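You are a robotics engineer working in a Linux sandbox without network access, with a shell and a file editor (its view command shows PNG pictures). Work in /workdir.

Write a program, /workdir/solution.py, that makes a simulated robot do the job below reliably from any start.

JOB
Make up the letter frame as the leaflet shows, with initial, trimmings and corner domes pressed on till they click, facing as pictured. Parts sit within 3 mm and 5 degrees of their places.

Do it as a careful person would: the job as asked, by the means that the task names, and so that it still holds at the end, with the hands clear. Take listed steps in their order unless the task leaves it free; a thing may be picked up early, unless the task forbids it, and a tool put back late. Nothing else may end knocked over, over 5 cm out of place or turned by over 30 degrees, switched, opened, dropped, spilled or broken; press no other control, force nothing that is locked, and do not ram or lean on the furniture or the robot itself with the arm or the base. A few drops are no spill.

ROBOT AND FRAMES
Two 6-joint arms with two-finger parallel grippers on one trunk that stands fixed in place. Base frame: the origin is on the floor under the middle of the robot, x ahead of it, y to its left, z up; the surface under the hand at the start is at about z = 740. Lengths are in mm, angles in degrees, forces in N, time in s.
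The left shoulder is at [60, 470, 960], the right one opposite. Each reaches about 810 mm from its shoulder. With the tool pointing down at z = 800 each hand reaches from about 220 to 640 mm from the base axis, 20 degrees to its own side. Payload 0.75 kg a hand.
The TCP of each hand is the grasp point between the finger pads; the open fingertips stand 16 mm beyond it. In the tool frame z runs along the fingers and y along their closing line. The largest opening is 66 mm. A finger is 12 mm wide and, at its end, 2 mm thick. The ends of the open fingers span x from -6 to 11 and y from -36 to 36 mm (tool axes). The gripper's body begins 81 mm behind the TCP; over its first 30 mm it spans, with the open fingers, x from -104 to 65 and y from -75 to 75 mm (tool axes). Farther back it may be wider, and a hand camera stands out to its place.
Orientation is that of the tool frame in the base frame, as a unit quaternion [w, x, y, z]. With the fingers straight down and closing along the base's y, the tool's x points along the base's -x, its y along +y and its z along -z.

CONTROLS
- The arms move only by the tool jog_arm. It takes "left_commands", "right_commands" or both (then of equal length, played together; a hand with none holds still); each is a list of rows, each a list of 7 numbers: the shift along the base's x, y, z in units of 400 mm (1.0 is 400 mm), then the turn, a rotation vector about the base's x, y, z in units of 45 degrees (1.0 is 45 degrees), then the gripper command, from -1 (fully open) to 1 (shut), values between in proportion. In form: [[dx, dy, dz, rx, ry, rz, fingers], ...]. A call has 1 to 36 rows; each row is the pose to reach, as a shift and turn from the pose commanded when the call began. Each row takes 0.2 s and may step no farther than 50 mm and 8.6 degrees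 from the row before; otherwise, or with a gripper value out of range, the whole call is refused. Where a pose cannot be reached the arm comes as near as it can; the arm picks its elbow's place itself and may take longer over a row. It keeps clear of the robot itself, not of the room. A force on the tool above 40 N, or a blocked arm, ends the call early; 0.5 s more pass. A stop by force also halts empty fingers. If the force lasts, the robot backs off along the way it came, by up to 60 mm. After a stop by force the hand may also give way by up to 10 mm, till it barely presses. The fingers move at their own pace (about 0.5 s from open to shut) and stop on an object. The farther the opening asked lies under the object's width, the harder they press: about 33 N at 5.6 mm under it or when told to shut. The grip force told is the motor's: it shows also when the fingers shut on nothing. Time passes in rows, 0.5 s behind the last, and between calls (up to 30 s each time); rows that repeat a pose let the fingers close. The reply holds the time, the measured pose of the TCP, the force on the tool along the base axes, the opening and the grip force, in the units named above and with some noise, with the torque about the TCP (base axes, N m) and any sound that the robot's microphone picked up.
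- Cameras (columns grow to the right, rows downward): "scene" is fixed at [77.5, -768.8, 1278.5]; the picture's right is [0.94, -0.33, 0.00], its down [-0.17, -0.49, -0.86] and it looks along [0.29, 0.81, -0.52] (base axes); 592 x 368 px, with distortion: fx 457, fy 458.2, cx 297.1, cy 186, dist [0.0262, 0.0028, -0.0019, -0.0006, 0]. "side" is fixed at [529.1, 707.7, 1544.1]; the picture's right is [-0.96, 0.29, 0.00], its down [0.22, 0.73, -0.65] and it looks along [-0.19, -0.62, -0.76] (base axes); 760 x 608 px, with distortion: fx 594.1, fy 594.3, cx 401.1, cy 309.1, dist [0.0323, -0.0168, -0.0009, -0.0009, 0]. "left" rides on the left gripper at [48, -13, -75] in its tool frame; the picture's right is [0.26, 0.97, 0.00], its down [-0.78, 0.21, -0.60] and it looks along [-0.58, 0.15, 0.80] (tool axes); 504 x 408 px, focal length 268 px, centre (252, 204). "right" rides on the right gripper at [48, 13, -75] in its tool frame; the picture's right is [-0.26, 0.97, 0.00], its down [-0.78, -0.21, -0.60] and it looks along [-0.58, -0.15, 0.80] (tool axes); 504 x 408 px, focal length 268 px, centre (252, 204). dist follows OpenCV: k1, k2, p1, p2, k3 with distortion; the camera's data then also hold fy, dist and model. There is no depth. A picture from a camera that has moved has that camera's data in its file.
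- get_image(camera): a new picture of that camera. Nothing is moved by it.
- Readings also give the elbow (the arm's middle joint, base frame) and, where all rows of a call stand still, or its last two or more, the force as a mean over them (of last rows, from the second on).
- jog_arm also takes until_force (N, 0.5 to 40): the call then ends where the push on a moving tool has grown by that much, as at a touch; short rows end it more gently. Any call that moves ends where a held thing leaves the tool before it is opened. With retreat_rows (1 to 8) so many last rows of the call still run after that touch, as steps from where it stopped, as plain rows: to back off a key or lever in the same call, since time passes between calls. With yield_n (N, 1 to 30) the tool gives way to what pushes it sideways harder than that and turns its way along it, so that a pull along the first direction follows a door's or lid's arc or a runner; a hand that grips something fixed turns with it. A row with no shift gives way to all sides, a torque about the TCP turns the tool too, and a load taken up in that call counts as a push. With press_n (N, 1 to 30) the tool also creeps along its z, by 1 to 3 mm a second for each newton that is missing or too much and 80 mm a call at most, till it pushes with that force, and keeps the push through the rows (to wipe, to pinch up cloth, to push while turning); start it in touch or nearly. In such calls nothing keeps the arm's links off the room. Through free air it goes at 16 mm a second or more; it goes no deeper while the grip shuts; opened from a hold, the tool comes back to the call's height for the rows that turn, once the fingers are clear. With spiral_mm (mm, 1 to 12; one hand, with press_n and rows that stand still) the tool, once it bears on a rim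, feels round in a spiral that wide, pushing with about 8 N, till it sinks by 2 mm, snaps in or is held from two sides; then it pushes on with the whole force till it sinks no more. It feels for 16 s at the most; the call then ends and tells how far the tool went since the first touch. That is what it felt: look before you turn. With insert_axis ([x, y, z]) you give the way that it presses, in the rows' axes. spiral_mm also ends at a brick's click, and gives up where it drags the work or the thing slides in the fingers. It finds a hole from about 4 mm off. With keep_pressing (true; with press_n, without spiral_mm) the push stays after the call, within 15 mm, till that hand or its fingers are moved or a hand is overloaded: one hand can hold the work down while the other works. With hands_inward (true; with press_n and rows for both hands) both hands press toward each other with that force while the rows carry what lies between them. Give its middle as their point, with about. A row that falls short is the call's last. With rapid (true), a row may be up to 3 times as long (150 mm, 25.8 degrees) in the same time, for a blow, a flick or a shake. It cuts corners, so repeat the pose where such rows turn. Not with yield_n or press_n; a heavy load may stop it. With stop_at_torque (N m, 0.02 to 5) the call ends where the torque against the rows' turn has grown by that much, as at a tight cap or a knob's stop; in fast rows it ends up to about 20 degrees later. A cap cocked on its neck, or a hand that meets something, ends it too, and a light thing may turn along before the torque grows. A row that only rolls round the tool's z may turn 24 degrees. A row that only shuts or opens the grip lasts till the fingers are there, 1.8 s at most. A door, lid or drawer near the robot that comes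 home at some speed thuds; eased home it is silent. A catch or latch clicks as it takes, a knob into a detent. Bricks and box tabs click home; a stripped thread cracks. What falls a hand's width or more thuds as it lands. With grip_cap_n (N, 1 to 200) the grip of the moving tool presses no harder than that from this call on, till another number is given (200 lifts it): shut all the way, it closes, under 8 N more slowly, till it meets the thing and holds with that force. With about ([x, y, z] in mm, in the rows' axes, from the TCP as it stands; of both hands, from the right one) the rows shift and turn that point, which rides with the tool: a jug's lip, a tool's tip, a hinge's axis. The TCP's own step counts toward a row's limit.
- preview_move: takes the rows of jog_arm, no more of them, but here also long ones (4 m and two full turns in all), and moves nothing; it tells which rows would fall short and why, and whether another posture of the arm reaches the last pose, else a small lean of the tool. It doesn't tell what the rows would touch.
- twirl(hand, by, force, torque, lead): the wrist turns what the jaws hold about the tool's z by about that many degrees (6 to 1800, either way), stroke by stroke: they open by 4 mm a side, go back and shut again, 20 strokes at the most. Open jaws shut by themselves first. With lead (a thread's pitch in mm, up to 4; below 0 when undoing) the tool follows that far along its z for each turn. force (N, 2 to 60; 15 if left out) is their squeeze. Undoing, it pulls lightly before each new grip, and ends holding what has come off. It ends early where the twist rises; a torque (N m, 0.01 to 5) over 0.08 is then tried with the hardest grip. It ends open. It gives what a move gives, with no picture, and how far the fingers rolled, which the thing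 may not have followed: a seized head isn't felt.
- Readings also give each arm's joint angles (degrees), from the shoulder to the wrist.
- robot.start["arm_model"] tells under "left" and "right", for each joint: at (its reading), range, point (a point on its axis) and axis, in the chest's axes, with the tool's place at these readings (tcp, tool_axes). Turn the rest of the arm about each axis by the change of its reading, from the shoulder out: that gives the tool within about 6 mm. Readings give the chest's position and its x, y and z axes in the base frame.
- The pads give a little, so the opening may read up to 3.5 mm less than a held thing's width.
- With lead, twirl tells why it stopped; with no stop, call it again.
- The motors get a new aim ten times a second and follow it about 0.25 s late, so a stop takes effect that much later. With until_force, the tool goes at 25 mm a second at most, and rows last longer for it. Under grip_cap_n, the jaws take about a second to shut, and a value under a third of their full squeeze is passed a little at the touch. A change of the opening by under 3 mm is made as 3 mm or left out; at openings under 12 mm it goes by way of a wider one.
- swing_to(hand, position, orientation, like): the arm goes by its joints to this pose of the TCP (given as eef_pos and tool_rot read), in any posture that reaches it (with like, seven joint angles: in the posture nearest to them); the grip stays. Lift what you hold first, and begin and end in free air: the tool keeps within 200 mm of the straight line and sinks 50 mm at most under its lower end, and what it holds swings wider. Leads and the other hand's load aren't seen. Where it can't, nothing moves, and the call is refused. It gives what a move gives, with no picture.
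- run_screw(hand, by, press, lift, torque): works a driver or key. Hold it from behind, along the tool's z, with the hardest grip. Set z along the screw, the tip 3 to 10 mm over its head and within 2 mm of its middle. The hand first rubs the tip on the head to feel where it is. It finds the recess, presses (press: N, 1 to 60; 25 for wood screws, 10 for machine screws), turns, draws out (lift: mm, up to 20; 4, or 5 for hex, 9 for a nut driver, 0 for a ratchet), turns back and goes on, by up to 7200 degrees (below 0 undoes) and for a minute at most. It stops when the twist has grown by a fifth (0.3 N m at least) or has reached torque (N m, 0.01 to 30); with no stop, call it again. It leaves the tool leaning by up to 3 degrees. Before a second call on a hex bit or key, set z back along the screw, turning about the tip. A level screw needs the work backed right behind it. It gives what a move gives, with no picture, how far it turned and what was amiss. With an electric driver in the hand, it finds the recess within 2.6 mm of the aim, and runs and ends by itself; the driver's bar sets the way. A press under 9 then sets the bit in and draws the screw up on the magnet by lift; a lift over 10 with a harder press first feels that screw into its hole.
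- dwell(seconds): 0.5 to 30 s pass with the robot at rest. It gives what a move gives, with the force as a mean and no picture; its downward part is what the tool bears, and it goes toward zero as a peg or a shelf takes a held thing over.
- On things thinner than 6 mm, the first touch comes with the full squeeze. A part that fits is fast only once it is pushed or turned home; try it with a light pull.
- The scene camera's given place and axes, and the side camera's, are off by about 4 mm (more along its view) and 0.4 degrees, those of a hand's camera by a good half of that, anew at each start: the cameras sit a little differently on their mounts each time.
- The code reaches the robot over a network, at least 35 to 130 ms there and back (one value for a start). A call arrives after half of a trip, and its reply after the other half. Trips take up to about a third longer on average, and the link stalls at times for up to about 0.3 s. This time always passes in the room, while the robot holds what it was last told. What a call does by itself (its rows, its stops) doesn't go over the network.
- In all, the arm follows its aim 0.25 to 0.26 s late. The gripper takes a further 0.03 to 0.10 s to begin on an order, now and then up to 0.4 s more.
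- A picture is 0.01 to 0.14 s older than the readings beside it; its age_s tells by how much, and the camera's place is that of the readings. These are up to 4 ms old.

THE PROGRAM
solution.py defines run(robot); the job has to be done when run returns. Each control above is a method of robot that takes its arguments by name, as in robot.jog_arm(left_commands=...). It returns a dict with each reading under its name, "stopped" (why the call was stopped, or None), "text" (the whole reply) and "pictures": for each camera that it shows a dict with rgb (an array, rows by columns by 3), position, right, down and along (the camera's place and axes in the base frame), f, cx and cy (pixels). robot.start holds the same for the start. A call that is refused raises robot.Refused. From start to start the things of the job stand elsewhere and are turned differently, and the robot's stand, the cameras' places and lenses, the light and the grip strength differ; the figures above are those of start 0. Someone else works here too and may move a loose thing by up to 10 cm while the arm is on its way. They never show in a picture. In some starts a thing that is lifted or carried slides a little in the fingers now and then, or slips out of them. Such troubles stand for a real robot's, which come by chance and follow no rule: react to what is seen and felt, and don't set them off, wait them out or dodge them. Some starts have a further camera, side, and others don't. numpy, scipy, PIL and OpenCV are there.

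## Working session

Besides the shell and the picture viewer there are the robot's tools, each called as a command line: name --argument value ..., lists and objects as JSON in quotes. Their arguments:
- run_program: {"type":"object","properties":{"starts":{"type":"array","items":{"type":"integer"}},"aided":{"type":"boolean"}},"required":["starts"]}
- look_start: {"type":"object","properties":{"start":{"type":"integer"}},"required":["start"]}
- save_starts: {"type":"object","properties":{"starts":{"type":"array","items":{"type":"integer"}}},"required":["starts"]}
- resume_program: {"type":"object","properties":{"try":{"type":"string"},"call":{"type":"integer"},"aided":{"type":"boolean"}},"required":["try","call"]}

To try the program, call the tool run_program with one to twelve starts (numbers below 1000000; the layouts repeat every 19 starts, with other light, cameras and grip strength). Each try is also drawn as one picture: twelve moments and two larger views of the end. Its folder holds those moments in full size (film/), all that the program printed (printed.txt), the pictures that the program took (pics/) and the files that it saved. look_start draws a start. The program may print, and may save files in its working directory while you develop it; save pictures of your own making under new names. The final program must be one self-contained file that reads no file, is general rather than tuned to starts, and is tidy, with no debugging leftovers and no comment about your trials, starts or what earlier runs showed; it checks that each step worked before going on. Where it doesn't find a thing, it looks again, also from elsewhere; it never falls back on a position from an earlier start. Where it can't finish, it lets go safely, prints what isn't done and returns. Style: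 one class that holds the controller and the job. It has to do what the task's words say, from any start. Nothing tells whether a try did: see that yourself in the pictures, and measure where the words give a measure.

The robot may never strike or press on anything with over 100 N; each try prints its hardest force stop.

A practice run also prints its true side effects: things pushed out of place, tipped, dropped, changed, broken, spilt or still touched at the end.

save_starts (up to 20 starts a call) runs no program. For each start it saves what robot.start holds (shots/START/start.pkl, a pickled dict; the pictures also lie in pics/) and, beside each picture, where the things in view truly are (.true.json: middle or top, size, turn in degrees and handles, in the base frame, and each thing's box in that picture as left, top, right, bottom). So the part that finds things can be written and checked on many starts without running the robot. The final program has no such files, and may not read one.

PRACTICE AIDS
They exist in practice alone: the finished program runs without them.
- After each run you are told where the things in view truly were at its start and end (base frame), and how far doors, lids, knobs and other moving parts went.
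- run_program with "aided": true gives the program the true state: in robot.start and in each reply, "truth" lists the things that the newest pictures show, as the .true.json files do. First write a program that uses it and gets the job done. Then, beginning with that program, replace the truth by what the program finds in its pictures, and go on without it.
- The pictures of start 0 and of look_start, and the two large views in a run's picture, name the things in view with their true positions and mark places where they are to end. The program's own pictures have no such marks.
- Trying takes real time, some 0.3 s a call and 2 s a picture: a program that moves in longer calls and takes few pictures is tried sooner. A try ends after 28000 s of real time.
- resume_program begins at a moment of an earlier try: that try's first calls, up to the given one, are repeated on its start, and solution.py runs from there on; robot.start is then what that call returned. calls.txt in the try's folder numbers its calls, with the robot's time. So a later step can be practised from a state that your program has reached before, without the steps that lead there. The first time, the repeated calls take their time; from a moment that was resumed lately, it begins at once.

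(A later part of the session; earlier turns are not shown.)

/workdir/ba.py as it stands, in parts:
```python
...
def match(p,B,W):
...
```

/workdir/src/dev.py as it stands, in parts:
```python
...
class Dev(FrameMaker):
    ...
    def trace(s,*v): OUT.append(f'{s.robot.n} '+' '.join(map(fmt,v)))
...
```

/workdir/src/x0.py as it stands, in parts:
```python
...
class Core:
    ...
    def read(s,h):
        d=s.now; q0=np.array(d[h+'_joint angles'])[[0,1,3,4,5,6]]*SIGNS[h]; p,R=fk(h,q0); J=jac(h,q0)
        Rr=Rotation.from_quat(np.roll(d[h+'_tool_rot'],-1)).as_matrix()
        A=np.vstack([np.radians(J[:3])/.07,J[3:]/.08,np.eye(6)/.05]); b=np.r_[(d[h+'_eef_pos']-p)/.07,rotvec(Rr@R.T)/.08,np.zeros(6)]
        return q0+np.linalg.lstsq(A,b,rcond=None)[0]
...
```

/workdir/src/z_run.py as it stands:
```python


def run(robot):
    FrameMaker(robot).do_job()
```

```bash
cd /workdir; cat > tr.py <<'E'
import sys,re
# compact trace: one line per pick
L=open(f'runs/{sys.argv[1]}/trace.txt').read().split('\n'); lo,hi=(int(sys.argv[2]),int(sys.argv[3])) if len(sys.argv)>2 else (0,10**9); o=''; n=0
for l in L:
    m=re.match(r'\s*(>> )?(\d+) +(.*)',l)
    if not m: continue
    n=int(m[2]); t=m[3]
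    if not lo<=n<=hi: continue
    t=re.sub(r'(?<![\d])-0\.0\b','0',t); t=re.sub(r'\b0\.(\d)',r'.\1',t); t=t.replace('heard: ','*').replace(' rest None','').replace(' lean 0','').replace('.00','')
    if t.startswith('====='): o+=f'\n{n} '+t[4:]
    elif t.startswith('inspect'): o+=f'\n  {n} '+re.sub(r'inspect [a-z ]+','I ',t)
    elif t.startswith('survey'): o+=f'\n  {n} '+t[:12]
    elif t.startswith('push'):
        if '-v' in sys.argv or len(t.split())>8: o+=' | '+t[5:].replace(' side','')
    elif t.startswith(('hover','placed','FAILED')): o+=f'\n      {n} '+t
    else: o+=' | '+t
print(o)
E
python3 tr.py 020_start33
```

```text
 | left 12 rms .29 [.7 -.2 -.1 -1.3 .5 4.2 .0 -.2 .5 -.5 .3 0] [0 -.6 3.4 -.1 -.1 -.2] | right 12 rms .23 [-1.5 .7 -.5 1.3 2.4 0 0 1.3 -2.0 .0 .4 .0] [-2.8 .8 3.5 .1 -.1 0] | board [535.0 15.7 748.1] -90.50
  135 survey False
  158 survey True 
158 = card [.0 18.0] cpu 39
  163 I .88 .89 [359.1 93.6 750.0] 24.17 [1.1 -.4] | plan left 6.45 tilt  rest ([359.1 93.6 750.0] -90.50) | above left .89 [-.3 -.4 -.7] .12 | shut .10 57.50 .88 [0 .1 .1] .09
  198 I .73 .88 [360.0 93.0 750.0] -90.67 [.9 -.6] | plan left 2.45 tilt 35 | above left .88 [.3 .3 -.3] .13 | shut .66 57.50 .78 [-1.8 0 1.5] .43
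      228 hover .82 px .54 [-.3 .0 .2] [.1 -.3 .1] 57.50 | scene .76 [.0 .1 .3] [-.1 .3 0] | set 0 0 1.78 0
      241 placed .84 [1.1 .7 -.1] .05
241 = initial [.0 18.0] cpu 41
  244 I .65 .57 [379.3 -45.6 740.0] -8.89 [-.7 .4] | plan right 6.68 tilt  rest ([379.3 -45.6 740.0] -105.50) | above right .67 [.4 0 -.3] .35 | shut .51 25 .70 [-.7 -.5 -.1] 1.08
  281 I .48 .63 [380.6 -46.2 740.0] -105.65 [1.3 -.6] | plan left 2.63 tilt 40 | above left .76 [-.5 .2 -1.1] .32 | shut .99 27.30 .68 [.4 .6 1.8] -5.07
      303 hover .80 px .93 [-.3 -.3 -.1] [.3 -.8 .2] 27.30 | scene .73 [.6 -.9 .5] [.1 0 .2] | *snap | -6.1/2 -7.7/8 -7.6/6 -8.7/10 -8.6/5 [-1.0 .6] | set 0 0 -.04 1
      327 placed .76 [.1 .1 -.1] -.22
327 = yellow bead [-30.0 -47.0] cpu 43
  331 I .30 .95 [465.9 -308.1 744.0] -52.61 [1.9 -.1] | plan right 1.40 tilt 30 | above right .96 [.4 .3 .0] 1 | shut .94 17 .92 [-.5 .1 .3] 1
      363 hover .88 px .71 [.3 .0 -.2] [0 0 0] 17 | peg .63 [.2 .5] | scene .73 [1.1 -.1 .8] [.1 .3 .0] | -.1/9 -4.5/8 -4.7/12 -4.8/13 -5.3/18 -5.5/18 -5.1/6 [.1 1.0] | set 0 0 -.06 1
      382 placed .91 [-1.8 .8 .0] -1 | *snap | -.3/8 -.9/15 -.8/13 -1.3/14 -1.8/18 .2/2 [.7 2.3] | pressed right .89 [.8 1.7 0] -.84 2
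408 = white bead [.0 -47.0] cpu 45
  411 I .75 .94 [527.6 -193.1 744.0] -152.84 [1.6 -1.1] | plan right .84 tilt 25 | above right .94 [.3 -.1 .0] 1 | shut .89 17 .94 [.0 .0 .0] -2
      430 hover .92 px  [.0 .0 .0] [0 0 0] 17 | peg .62 [.0 .0] | scene .64 [.6 .8 .6] [-.1 .0 0] | -2.1/5 -2.2/9 -2.4/10 -2.6/12 -2.5/5 [-.9 -.4] | set 0 0 5.45 2
      452 hover .92 px .74 [-.3 0 .1] [-.4 0 -.9] 16.80 | peg .69 [.1 0] | scene .63 [1.2 .8 .7] [-.2 -.1 .0] | -1.4/6 -1.4/5 -1.5/8 -1.6/12 -1.3/1 [-.3 -1.2] | set 2.20 0 7 2
      464 hover .92 px .74 [-.3 0 .1] [.0 0 0] 17 | peg .67 [.1 .1] | scene .60 [1.1 .8 .7] [-.2 0 .0] | -2.0/6 -2.0/8 -2.5/9 -2.6/10 -2.7/1 [-.2 1.1] | set -2.20 0 5.94 2
      482 hover .93 px .74 [-.3 0 .1] [-.4 0 -.9] 17 | peg .66 [0 -.1] | scene .62 [.4 .5 .6] [-.3 0 .1] | set 0 2.20 7.12 2
      505 hover .93 px .74 [-.3 0 .1] [0 0 0] 17 | peg .63 [.2 .1] | scene .61 [.6 .4 .6] [-.3 .0 .1] | set 0 -2.20 7.05 2
      528 hover .91 px .74 [-.3 0 .1] [0 0 0] 17 | peg .64 [.1 .0] | scene .61 [.6 .3 .5] [-.3 .1 .0] | -.1/7 -.7/9 -1.6/12 -1.6/12 -1.4/2 [.1 .6] | set 4 0 5.43 2
      552 hover .54 px 4.77 [-2.1 -.1 1.0] [-.4 0 -.9] 17
  569 I .75 .94 [527.4 -192.3 744.0] -150.95 [-.2 .7] | plan right .84 tilt 25 | above right .96 [.8 -.4 .0] -1 | shut 1.09 17 .95 [-1.0 -.1 .4] -2
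      591 hover .94 px  [0 0 .0] [0 0 .0] 17 | peg .68 [0 .0] | scene .66 [-.1 .0 .6] [-.1 .0 .1] | -.3/6 -3.7/4 -4.1/9 -4.6/11 -5.1/12 -5.7/13 -5.7/14 -4.6/4 [-.3 .3] | set 0 0 -.26 2
      618 placed .94 [-.5 .8 .0] 2 | *snap | -4.0/7 -4.1/9 -4.3/12 -4.5/17 -4.8/19 -5.8/24 -4.1/1 [1.6 1.7] | pressed right .93 [.8 .2 0] -.97 3
645 = blue bead [30.0 -47.0] cpu 51
  648 I .56 .92 [407.3 -249.0 744.0] -61.55 [1.3 1.0] | plan right .55 tilt 20 | above right .93 [0 .6 .0] 1 | shut .70 17 .92 [-.8 -.1 .3] -1
      681 hover .84 px .57 [.1 .2 0] [.7 .0 1.9] 17 | peg .75 [.0 .0] | scene .58 [.5 .7 .4] [-.1 .1 -.1] | -4.4/2 -4.6/8 -4.9/14 -4.9/12 -5.0/15 -5.4/17 -4.8/2 [.3 .9] | set 0 0 .43 3
      707 placed .90 [-1.0 1.5 .0] -1 | *snap | -.3/7 -.7/10 -1.0/15 -1.1/18 -1.7/18 -1.3/0 [.7 .3] | pressed right .91 [1.8 .7 0] -.39 4
733 = large rose [67.0 43.0] cpu 54
  736 I .55 .86 [526.7 -251.1 744.0] -91.26 [.7 .9] | plan right 1.85 tilt 30 | above right .69 [.3 .0 .3] .10 | shut 1 27.30 .40 [-.5 -.2 1.2] .57
      755 hover .59 px .63 [.0 -.1 -.3] [-.1 -1.4 .1] 27.30 | peg .75 [.0 .4] | scene .62 [1.3 .9 -.4] [0 .1 .1] | *snap | -3.0/6 -3.7/6 -3.9/5 -8.3/9 -8.4/10 -9.4/12 -8.8/4 [0 .9] | set 0 0 -.65 5
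      781 placed .65 [.1 .3 .1] -.15
781 = small rose [50.0 8.0] cpu 54
  784 I .71 .86 [467.8 -191.6 744.0] -61.01 [1.8 .4] | plan right .93 tilt 25 | above right .72 [.0 0 -.1] .21 | shut .75 21 .46 [-.4 .0 -.3] .84
      812 hover .62 px 1.44 [.2 -.3 .5] [-.3 1.9 .1] 21 | peg .70 [0 .3] | scene .53 [1.2 .7 .2] [.0 .4 .1] | set 0 0 7.75 5
      835 hover .63 px .91 [-.1 -.2 .6] [-.2 1.6 .1] 21 | peg .62 [0 .2] | scene .49 [1.0 .5 .5] [-.2 .5 .0] | -1.4/7 -1.4/8 -1.5/10 -1.5/13 -1.3/0 [1.6 .8] | set 2.20 0 7.60 5
      859 hover .55 px .03 [.0 .0 0] [-.1 .0 .0] 21 | peg .71 [.1 .2] | scene .52 [.9 .5 .8] [-.1 .6 .0] | *snap | -1.5/2 -1.8/3 -2.2/6 -6.7/7 -6.9/11 -7.9/16 -7.4/1 [.3 .9] | set -2.20 0 .14 6
      878 placed .71 [-.3 .0 -.1] .70
878 = medium rose [74.0 -19.0] cpu 56
  881 I .50 .86 [464.9 -366.4 744.0] -81.04 [2.9 -.4] | plan right .93 tilt 10 | above right .84 [.1 -.1 -.2] -.09 | shut .71  .02 [0 2.5 .0] -1.52
  912 I .39 .86 [459.0 -291.5 744.0] -84.56 [-5.9 74.9]
  915 I .53 .86 [458.7 -291.3 744.0] -84.44 [-.3 .2] | plan right .46 tilt 15 | above right .84 [.5 .3 -.1] -.07 | shut .58 23.30 .63 [-.3 .6 1.1] -5.45
      936 hover .61 px .17 [.1 .1 -.2] [-.1 .4 .1] 23.30 | peg .73 [0 0] | scene .76 [.7 .7 .3] [-.3 -.1 .1] | *snap | -3.1/3 -3.6/5 -8.1/6 -8.9/10 -9.1/2 [-.5 -.4] | set 0 0 -.44 7
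      960 placed .81 [.3 -.1 -.1] 4.44
960 = small rose [-52.0 -4.0] cpu 58
  963 I .60 .87 [584.7 -369.2 744.0] 48.94 [.7 -1.2] | plan right 4.45 tilt  rest ([334.9 2.4 740.0] -60.50) | above right .84 [.2 .5 .0] -.07 | shut .40 21.40 .73 [-.4 -.1 -.4] .45
  1016 I .44 .83 [334.9 2.3 740.0] -60.83 [0 -.1] | plan left .45 tilt 20 | above left .71 [-.3 -.6 -.5] .12 | shut .49 21 .40 [-.8 .2 -.3] -3.10
      1051 hover .66 px 1.32 [-.6 -.3 .2] [.0 -2.3 -.1] 21 | peg .78 [-.3 .2] | scene .59 [-.2 .4 .7] [.3 .3 .1] | *snap | -1.2/4 -1.4/6 -5.4/5 -6.5/9 -6.4/3 [-1.1 -.3] | set 0 0 .36 8
      1067 placed .72 [-.1 -.4 -.1] 3.57
1067 = large rose [-67.0 -43.0] cpu 60
  1071 I .47 .86 [406.2 -307.0 744.0] -21.08 [2.2 1.0] | plan right 3.70 tilt 35 | above right .71 [.4 .1 .2] .24 | shut .72 26.90 .51 [-1.3 -.3 2.2] -1.75
      1092 hover .62 px .28 [.1 .1 -.1] [.3 .1 -.1] 26.90 | peg .78 [-.2 -.1] | scene .67 [-.3 .4 1.4] [.2 .5 -.2] | -.7/7 -.7/7 -.8/9 -.8/11 -.7/1 [1.1 .2] | set 0 0 4.81 8
      1116 hover .61 px .48 [.3 .1 -.7] [.1 -.4 -.1] 27.30 | peg .75 [-.3 -.2] | scene .64 [-.5 .3 1.2] [0 .5 -.2] | *snap | -3.9/6 -4.6/8 -4.8/10 -5.7/12 -5.6/2 [.9 .8] | set 2.20 0 -2.40 9
      1140 placed .63 [0 .8 -.1] 3.28
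1140 = butterfly [-62.0 40.0] cpu 61
  1143 I .32 .20 [581.8 -314.4 744.0] 142.34 [-4.2 -2.4]
  1168 survey True 
  1171 I .32 .21 [580.3 -314.2 744.0] 139.66 [-1.7 -2.2]
  1194 survey True 
  1197 I .31 .25 [582.2 -314.5 744.0] 139.33 [-3.8 -2.5]
  1220 survey True 
  1223 I .31 .22 [579.9 -313.9 744.0] 140.51 [-6.1 -1.9]
  1246 survey True 
  1249 I .32 .24 [582.3 -314.3 744.0] 139.48 [-3.7 -2.3]
  1272 survey True 
      1272 FAILED the butterfly would not go on
1272 = leaf sprig [59.0 -50.0] cpu 94
  1276 I .51 .72 [587.5 -194.1 744.0] -40.88 [1.5 1.9] | plan right 9.29 tilt 15 rest ([334.9 2.4 740.0] -15.50) | above right .79 [.6 -.1 0] -.22 | shut .32 14.10 .59 [-2.7 -.6 -.7] 2.63
  1319 I .32 .83 [334.0 3.0 740.0] -16.17 [-.9 .5] | plan left 4.46 tilt 50 | above left .75 [.4 .0 .3] -.18 | shut .87 13.70 .82 [.9 .0 .1] -.11
      1351 hover .89 px .13 [.1 0 -.1] [.0 .7 .0] 13.70 | peg .67 [0 .0] | scene .65 [-.2 .4 .3] [.4 -.2 -.2] | *snap | -.8/7 -1.0/7 -1.6/11 -7.1/8 -7.2/4 [.2 .5] | set 0 0 -.01 10
      1367 placed .61 [1.2 .7 .1] -.56
1367 = long moulding [.0 79.0] cpu 96
  1371 I .77 .77 [549.5 193.8 740.0] 5.24 [5.5 -.2] | plan left 14.88 tilt 35 lean 12 | above left .60 [.3 .3 -.7] .03 | shut 1.16 21 .55 [-.4 -.3 1.0] -.08
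      1391 hover .64 px 1.01 [-.3 .3 -.5] [0 -.3 -.3] 21 | scene .62 [.8 -.2 .3] [.4 -.3 .3] | -1.0/6 -1.0/5 -1.3/9 -1.3/10 -1.1/0 [.3 -.4] | set 0 0 11.66 10
      1405 placed .64 [.6 -.7 -.1] -.20
1405 = long moulding [.0 -79.0] cpu 98
  1409 I .78 .80 [429.9 299.9 740.0] .63 [1.9 -.1] | plan left .49 tilt 5 | above left .75 [-.3 .2 -.7] -.08 | shut .73 21 .76 [-.4 .3 .9] -.16
      1432 hover .63 px .19 [-.4 .1 .2] [0 -.1 -.1] 21 | scene .51 [.7 -.6 .0] [-.3 -.4 -.1] | -1.1/2 -2.1/3 -4.4/2 -6.8/3 -8.9/2 -11.4/3 -14.0/3 -16.7/2 -16.7/1 [.3 -.8] | set 0 0 .91 10
      1451 placed .65 [.5 .1 -.2] .09
1451 = short moulding [-104.0 .0] cpu 100
  1454 I .77 .76 [472.4 248.5 740.0] 3.18 [.4 .5] | plan left .21 tilt 10 | above left .67 [.9 .3 -.8] -.06 | shut .84 21 .58 [1.8 .2 1.3] -.13
      1484 hover .63 px .72 [-.2 -.4 -1.3] [.0 -1.2 .4] 21 | scene .66 [-.1 .6 .2] [-.3 0 .1] | set 0 0 -.20 10
      1495 placed .62 [.2 -.1 -.1] -.02
1495 = short moulding [104.0 .0] cpu 101
  1498 I .83 .78 [510.0 339.7 740.0] -.37 [0 1.7] | plan left 4.89 tilt  rest ([334.9 2.4 740.0] -60.50) | above left .71 [.2 -.2 -.7] -.01 | shut .86 21 .58 [-1.4 .2 1.2] -.23
  1538 I .73 .74 [333.0 4.4 740.0] 119.60 [-1.9 2.0] | plan right .89 tilt 20 | above right .63 [-.5 3.0 -.8] -.13 | shut .97 21 .61 [-1.3 -.1 1.6] .24
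      1578 hover .71 px .23 [1.4 0 -.6] [0 -.4 0] 21 | scene .66 [.2 .7 .0] [-.4 .1 -.2] | set 0 0 .37 10
      1601 placed .66 [1.0 -.6 -.1] -.12
1601 = corner dome [-104.0 79.0] cpu 105
  1604 I .38 .78 [408.0 -190.4 744.0] 1.73 [0 1.6] | plan right 4.94 tilt  rest ([334.9 2.4 740.0] -90.50) | above right .87 [.5 .3 -.2]  | shut .65 14.90 .73 [.3 .1 .8] -
  1638 I .27 .92 [335.6 3.6 740.0] -.68 [.7 1.2] | plan left .94 tilt 25 | above left .89 [-.1 -.7 -.2] - | shut .21 14.90 .87 [-.4 -.1 .2] -
      1660 hover .94 px .54 [-.6 .4 1.9] [.1 .6 0] 14.90 | peg .52 [.0 .1] | scene .66 [.7 -.4 -.2] [.2 .0 -.1] | 0/8 -4.6/9 -4.6/11 -4.9/14 -5.0/14 -5.1/14 -4.6/2 [.4 .3] | set 0 0 1.94 10
      1681 placed .75 [1.8 .4 .1]  | *snap | -.2/8 -.5/13 -.7/15 -1.5/17 -1.2/3 [.9 -1.0] | pressed left .79 [1.5 -.6 .5] 1.06 11
1703 = corner dome [104.0 79.0] cpu 106
  1707 I .36 .80 [466.7 -249.8 744.0] 4.41 [.7 .2] | plan right 1.30 tilt 30 | above right .91 [.3 .3 0] - | shut .96 15.10 .85 [.5 .0 -.3] -
      1742 hover .87 px .34 [.2 0 -.1] [.0 2.5 0] 15.10 | peg .63 [1.1 .5] | scene .69 [1.7 .3 -.4] [-.2 .1 -.2] | -.2/9 -.4/11 -1.3/12 -1.4/11 -1.2/4 [.8 .2] | set 0 0 6.81 11
      1766 hover .89 px 3.09 [-.1 -.1 -.6] [0 6.7 .0] 15.10 | peg .41 [.6 .3] | scene .59 [.6 -.2 .2] [-.3 -.1 -.2] | set 2.20 0 6.06 11
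      1789 hover .91 px 4.06 [-.3 -.1 -1.0] [.0 7.1 0] 15.10
  1806 I .38 .82 [465.9 -250.9 744.0] -.14 [-.8 -1.1] | plan right 1.30 tilt 30 | above right .90 [.2 .6 -.2]  | shut .90 14.90 .89 [-.7 .0 .4] 
      1830 hover .88 px 2.02 [.3 .0 1.0] [.0 .7 0] 14.90 | peg .63 [1.0 .5] | scene .69 [1.5 .2 -.5] [-.1 .1 -.2] | set 0 0 9.14 11
      1843 hover .90 px 1.97 [.7 .1 .3] [.0 3.0 0] 14.90 | peg .43 [.5 .2] | scene .60 [.7 -.1 .3] [-.2 0 -.2] | set 2.20 0 7.93 11
      1854 hover .84 px 1.94 [.2 -.2 1.1] [-.2 4.5 .0] 14.90 | peg .51 [-.2 -.3] | scene .60 [0 -.8 .1] [-.2 0 -.2] | -.5/5 -4.4/7 -4.5/12 -4.9/13 -5.7/13 -6.8/13 -7.3/13 -11.3/14 -10.9/5 [-.5 -.8] | set -2.20 0 -2.82 11
      1871 placed .88 [-1.2 2.3 .1] - | *snap | -2.0/7 -2.1/9 -2.3/12 -3.2/17 -3.2/16 -3.5/19 -3.9/21 -2.2/2 [.9 .6] | pressed right .88 [1.9 1.0 .4] -.56 12
1899 = corner dome [-104.0 -79.0] cpu 109
  1902 I .36 .84 [526.3 -309.4 744.0] 4.06 [2.3 .6] | plan right 3.05 tilt 40 | above right .88 [-.4 .4 0]  | shut 1.15 15.10 .86 [-.5 .1 .4] -
      1923 hover .94 px .33 [.1 0 -.4] [0 -.4 .0] 15.10 | peg .52 [-.3 -.1] | scene .60 [1.2 .3 -.4] [-.2 .0 -.2] | -4.0/8 -3.9/7 -4.2/11 -4.5/12 -4.6/13 -5.5/14 -6.3/15 -7.9/14 -8.1/16 -7.5/6 [.1 1.1] | set 0 0 -1.89 12
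      1952 placed .64 [1.6 -2.6 .2] - | *snap | pressed left .78 [-.3 .4 .2] .43 13
1964 = corner dome [104.0 -79.0] cpu 110
  1968 I .38 .75 [405.0 -365.1 744.0] -.77 [1.0 -1.1] | plan right  tilt  | above right .83 [.5 .5 -.3]  | shut .38 15.10 .76 [-.6 0 .7] 
      1988 hover .73 px 1.17 [.7 .1 -1.4] [-.1 3.1 .0] 15.10 | peg .54 [.3 .3] | scene .66 [.3 1.1 -1.2] [.1 .2 -.1] | -2.9/2 -3.2/7 -3.4/12 -4.0/13 -4.1/13 -4.3/14 -6.4/13 -6.9/17 -6.6/6 [-.7 -.7] | set 0 0 -1.52 13
      2007 placed .77 [2.4 -.9 .1] - | *snap | -.3/13 -.3/11 -.6/16 -1.4/19 -1.0/2 [.1 .1] | pressed right .78 [.5 -1.5 .5] 1.02 14
```

```bash
cd /workdir; ls; wc -l src/*.py; cat mk.sh; cat src/a_head.py
```

```text
ba.pkl
ba.py
base.py
beads.pkl
boards.pkl
cal0.pkl
dry.py
dv.py
e1.py
e2.py
e3.py
e4.py
e5.py
e6.py
fly.pkl
geo.py
inst.py
kin.py
lib.py
mk.sh
mont.py
p1.txt
p2.txt
pics
plans.py
recal.py
runs
sheet.py
shots
shp.py
shp0.pkl
shp1.pkl
shp2.pkl
shp2.py
shp3.pkl
solution.py
src
start0
t1.py
t10.py
t11.py
t12.py
t13.py
t14.py
t15.py
t16.py
t17.py
t18.py
t19.py
t2.py
t20.py
t21.py
t22.py
t23.py
t24.py
t25.py
t26.py
t27.py
t3.py
t30.py
t31.py
t32.py
t33.py
t34.py
t35.py
t36.py
t37.py
t38.py
t39.py
t4.py
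t5.py
t6.py
t7.py
t8.py
t9.py
tr.py
v
why.py
  192 src/a_head.py
  197 src/b_kit.py
  306 src/c_vision.py
  320 src/d_motion.py
   57 src/dev.py
   29 src/e10.py
    4 src/e11.py
    5 src/e12.py
   23 src/e13.py
   34 src/e7.py
    8 src/e8.py
   17 src/e9.py
  393 src/e_job.py
   95 src/x0.py
   55 src/x1.py
    4 src/z_run.py
 1739 total
#!/bin/bash
# mk.sh [experiment]: builds solution.py
cd /workdir/src
if [ -z "$1" ]; then cat a_head.py b_kit.py c_vision.py d_motion.py e_job.py z_run.py > ../solution.py
else cat a_head.py b_kit.py c_vision.py d_motion.py $(ls e_job.py 2>/dev/null) dev.py $1 > ../solution.py; fi
cat a_head.py b_kit.py c_vision.py d_motion.py $(ls e_job.py 2>/dev/null) > ../lib.py
"""Makes up the rose letter frame with two soft arms and their hand cameras.

The arms are first calibrated on the pegs of the board. Each part is then found by its colour,
measured by fitting its outline, gripped, measured again in the fingers, set on its peg and
pressed home. Lengths are in mm, angles in degrees, forces in N; poses are 4 x 4 matrices.
"""
from itertools import product
from types import SimpleNamespace as Record

import cv2
import numpy as np
from scipy.optimize import least_squares
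from scipy.spatial.transform import Rotation


# ---------------------------------------------------------------- geometry

def turn(axis, degrees):
    """Pose(s) turned about the x, y or z axis (0, 1, 2)."""
    angle = np.radians(degrees)
    pose = np.broadcast_to(np.eye(4), np.shape(angle) + (4, 4)).copy()
    i, j = (axis + 1) % 3, (axis + 2) % 3
    pose[..., i, i] = pose[..., j, j] = np.cos(angle)
    pose[..., j, i], pose[..., i, j] = np.sin(angle), -np.sin(angle)
    return pose


def shift(x=0., y=0., z=0.):
    """Pose(s) moved without a turn."""
    offset = np.stack(np.broadcast_arrays(x, y, z), -1)
    pose = np.broadcast_to(np.eye(4), offset.shape[:-1] + (4, 4)).copy()
    pose[..., :3, 3] = offset
    return pose


def screw(step):
    """Pose from a shift and a rotation vector, six numbers in all."""
    pose = shift(*step[:3])
    pose[:3, :3] = cv2.Rodrigues(np.radians(np.array(step[3:], float)))[0]
    return pose


def rotation_between(start, end):
    """Rotation vector, in the outer axes, that turns one pose into the other."""
    matrix = end[..., :3, :3] @ np.swapaxes(start[..., :3, :3], -1, -2)
    return Rotation.from_matrix(matrix).as_rotvec(degrees=True)


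def moved(pose, points):
    return points @ np.swapaxes(pose[..., :3, :3], -1, -2) + pose[..., None, :3, 3]


def spot_of(pose, point):
    return pose[..., :3, :3] @ np.array(point, float) + pose[..., :3, 3]


def flat(x, y, z, yaw):
    return shift(x, y, z) @ turn(2, yaw)


def yaw_of(pose):
    return np.degrees(np.arctan2(pose[..., 1, 0], pose[..., 0, 0]))


def slope_of(pose):
    return np.degrees(np.arccos(np.clip(pose[..., 2, 2], -1, 1)))


def wrapped(degrees, period=360):
    return (degrees + period / 2) % period - period / 2


inverse = np.linalg.inv
norm = np.linalg.norm


# ---------------------------------------------------------------- the robot

HANDS = ('left', 'right')
SIDE = {'left': 1, 'right': -1}
SHOULDER = {'left': np.array([60., 470, 960]), 'right': np.array([60., -470, 960])}
JOINT_SIGNS = {'left': np.array([-1, 1, 1, -1, 1, -1]), 'right': np.ones(6)}
ELBOW_OFFSET, LINK, WRIST_TO_TCP = 59.55, 300., 199.7
STIFFNESS = np.array([6e3, 6e3, 7e3, 2e3, 2e3, 2e3])    # N mm for each degree of lag
FULL_OPENING = 66.
TOUCH_GIVE = .7    # how far the fingertips seem to sink into what they touch
PINCH = np.array([4., 0., 12.])    # the spot between the pads that holds a part, in tool axes
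OPEN_TIPS = np.array([[3.3, 33, 16.5], [3.3, -33, 16.5]])
CAMERA_MOUNT = {hand: shift(48, -13 * SIDE[hand], -75) @ turn(2, 90 - 15 * SIDE[hand])
                @ turn(0, -36.47) for hand in HANDS}
# Spread of an arm's unknowns: each joint's offset, sag and run-out; the camera's shift and turn.
ERROR_SPREAD = np.repeat([3., 3., .6, 2.2, 5., .3], [6, 6, 12, 2, 1, 3])


def joint_frames(hand, joints):
    """Frames of the six joints and, last, of the tool."""
    waist = shift(*SHOULDER[hand]) @ turn(2, joints[..., 0])
    upper = waist @ turn(1, joints[..., 1])
    fore = upper @ shift(ELBOW_OFFSET, 0, LINK) @ turn(1, joints[..., 2])
    roll = fore @ shift(z=LINK) @ turn(2, joints[..., 3])
    wrist = roll @ turn(1, joints[..., 4])
    spin = wrist @ turn(2, joints[..., 5])
    return waist, upper, fore, roll, wrist, spin, spin @ shift(z=WRIST_TO_TCP)


def forward(hand, joints):
    return joint_frames(hand, joints)[-1]


def jacobian(hand, joints, point=(0, 0, 0)):
    """Shift (per radian) and turn of a tool point with each joint."""
    *frames, tool = joint_frames(hand, joints)
    tip = spot_of(tool, point)
    axes = [frame[..., :3, axis] for frame, axis in zip(frames, (2, 1, 1, 2, 1, 2))]
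    return np.stack([np.concatenate([np.cross(axis, tip - frame[..., :3, 3]), axis], -1)
                     for frame, axis in zip(frames, axes)], -1)


def arm_joints(hand, wrist):
    """Waist, shoulder and elbow for a place of the wrist; a stretched arm if out of reach."""
    x, y, z = np.moveaxis(wrist - SHOULDER[hand], -1, 0)
    upper, radius = np.hypot(LINK, ELBOW_OFFSET), np.hypot(x, y)
    span = np.clip(np.hypot(radius, z), 10, upper + LINK - 1e-3)
    line = np.arctan2(radius, z)
    shoulder = line - np.arccos((upper ** 2 + span ** 2 - LINK ** 2) / (2 * upper * span))
    shoulder = shoulder - np.arctan2(ELBOW_OFFSET, LINK)
    forearm = line + np.arccos((LINK ** 2 + span ** 2 - upper ** 2) / (2 * LINK * span))
    return np.degrees(np.stack([np.arctan2(y, x), shoulder, forearm - shoulder], -1))


def backward(hand, pose):
    arm = arm_joints(hand, pose[..., :3, 3] - WRIST_TO_TCP * pose[..., :3, 2])
    rest = turn(1, -arm[..., 1] - arm[..., 2]) @ turn(2, -arm[..., 0]) @ pose
    wrist = [np.arctan2(rest[..., 1, 2], rest[..., 0, 2]), np.radians(slope_of(rest)),
             np.arctan2(rest[..., 2, 1], -rest[..., 2, 0])]
    return np.concatenate([arm, np.degrees(np.stack(wrist, -1))], -1)


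def joint_error(hand, joints, errors):
    """How far the joints truly lie from their readings."""
    offset, sag, sine, cosine = errors[:24].reshape(4, 6)
    load, angles = jacobian(hand, joints)[..., 2, :] / 1000, np.radians(joints)
    return offset + sag * load + sine * np.sin(angles) + cosine * np.cos(angles)


def camera_mount(hand, errors):
    return CAMERA_MOUNT[hand] @ screw(errors[24:])


def camera_pose(hand, joints, errors):
    return forward(hand, joints + joint_error(hand, joints, errors)) @ camera_mount(hand, errors)


def play_of_joints(hand, joints):
    """Middle and half width of the band in which friction holds a joint off its command."""
    friction = np.zeros_like(joints) + [.17, .3, .3, .22, .22, .22]
    friction[..., 1] += .0016 * abs(jacobian(hand, joints)[..., 2, 1])
    return friction * [0, -1, 0, 0, 0, 0] - [0, .45, .25, .03, .17, .03], friction


def strain(joints):
    """Cost of a posture; over 100 it is past a joint's limit or has a straight wrist."""
    value = np.concatenate([joints[..., [1]], -joints[..., [2, 4]], abs(joints[..., 3:])], -1)
    easy, limit = np.array([[54, -40, -36, 110, 105, 140], [68.5, -17, -14, 155, 121, 167]])
    share = np.maximum(value - easy, 0) / (limit - easy)
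    return (2 * share ** 2 + 6 * share ** 12 * (share <= 1) + 100 * share * (share > 1)).sum(-1)


def pointing(heading, tilt):
    """Tool pose about the pinch: fingers tilted from straight down toward a heading."""
    return turn(2, heading) @ turn(1, 180 - np.asarray(tilt, float)) @ shift(*-PINCH)


def tip_drop(tilt):
    """How far the lowest corner of the fingertips lies under the pinch."""
    return 4.5 * np.cos(np.radians(tilt)) + np.sin(np.radians(tilt)) * np.where(tilt > 0, 4.2, -5.6)


def finger_points(opening, side):
    """Points on one finger, from its tip up to its carriage, in tool axes."""
    depths = np.array([0, 4, 9, 15, 22, 30, 42, 57.])
    blade = [(8.2 + .255 * d - across * (9.8 + .385 * d), opening / 2 + out * (1.5 + .3 * d), 16.5 - d)
             for d, across, out in product(depths, (0, .5, 1), (0, 1))]
    carriage = list(product((-10, 31.5), opening / 2 + np.array([0, 15, 30]), (-42, -62)))
    return np.array(blade + carriage) * [1, side, 1]


def hand_points(hand, opening):
    """Points on the fingers, the gripper's body, the block on its back and the camera."""
    body = [*product((-34, 34), (-75, -38, 0, 38, 75), (-81, -111)), *product((-104, -70), (-32, 32), (-95, -140))]
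    camera = [(x, y - 13 * SIDE[hand], z) for x, z in ((55, -69), (65, -83), (41, -80)) for y in (-11, 0, 11)]
    return np.vstack([finger_points(opening, 1), finger_points(opening, -1), body, camera])
```

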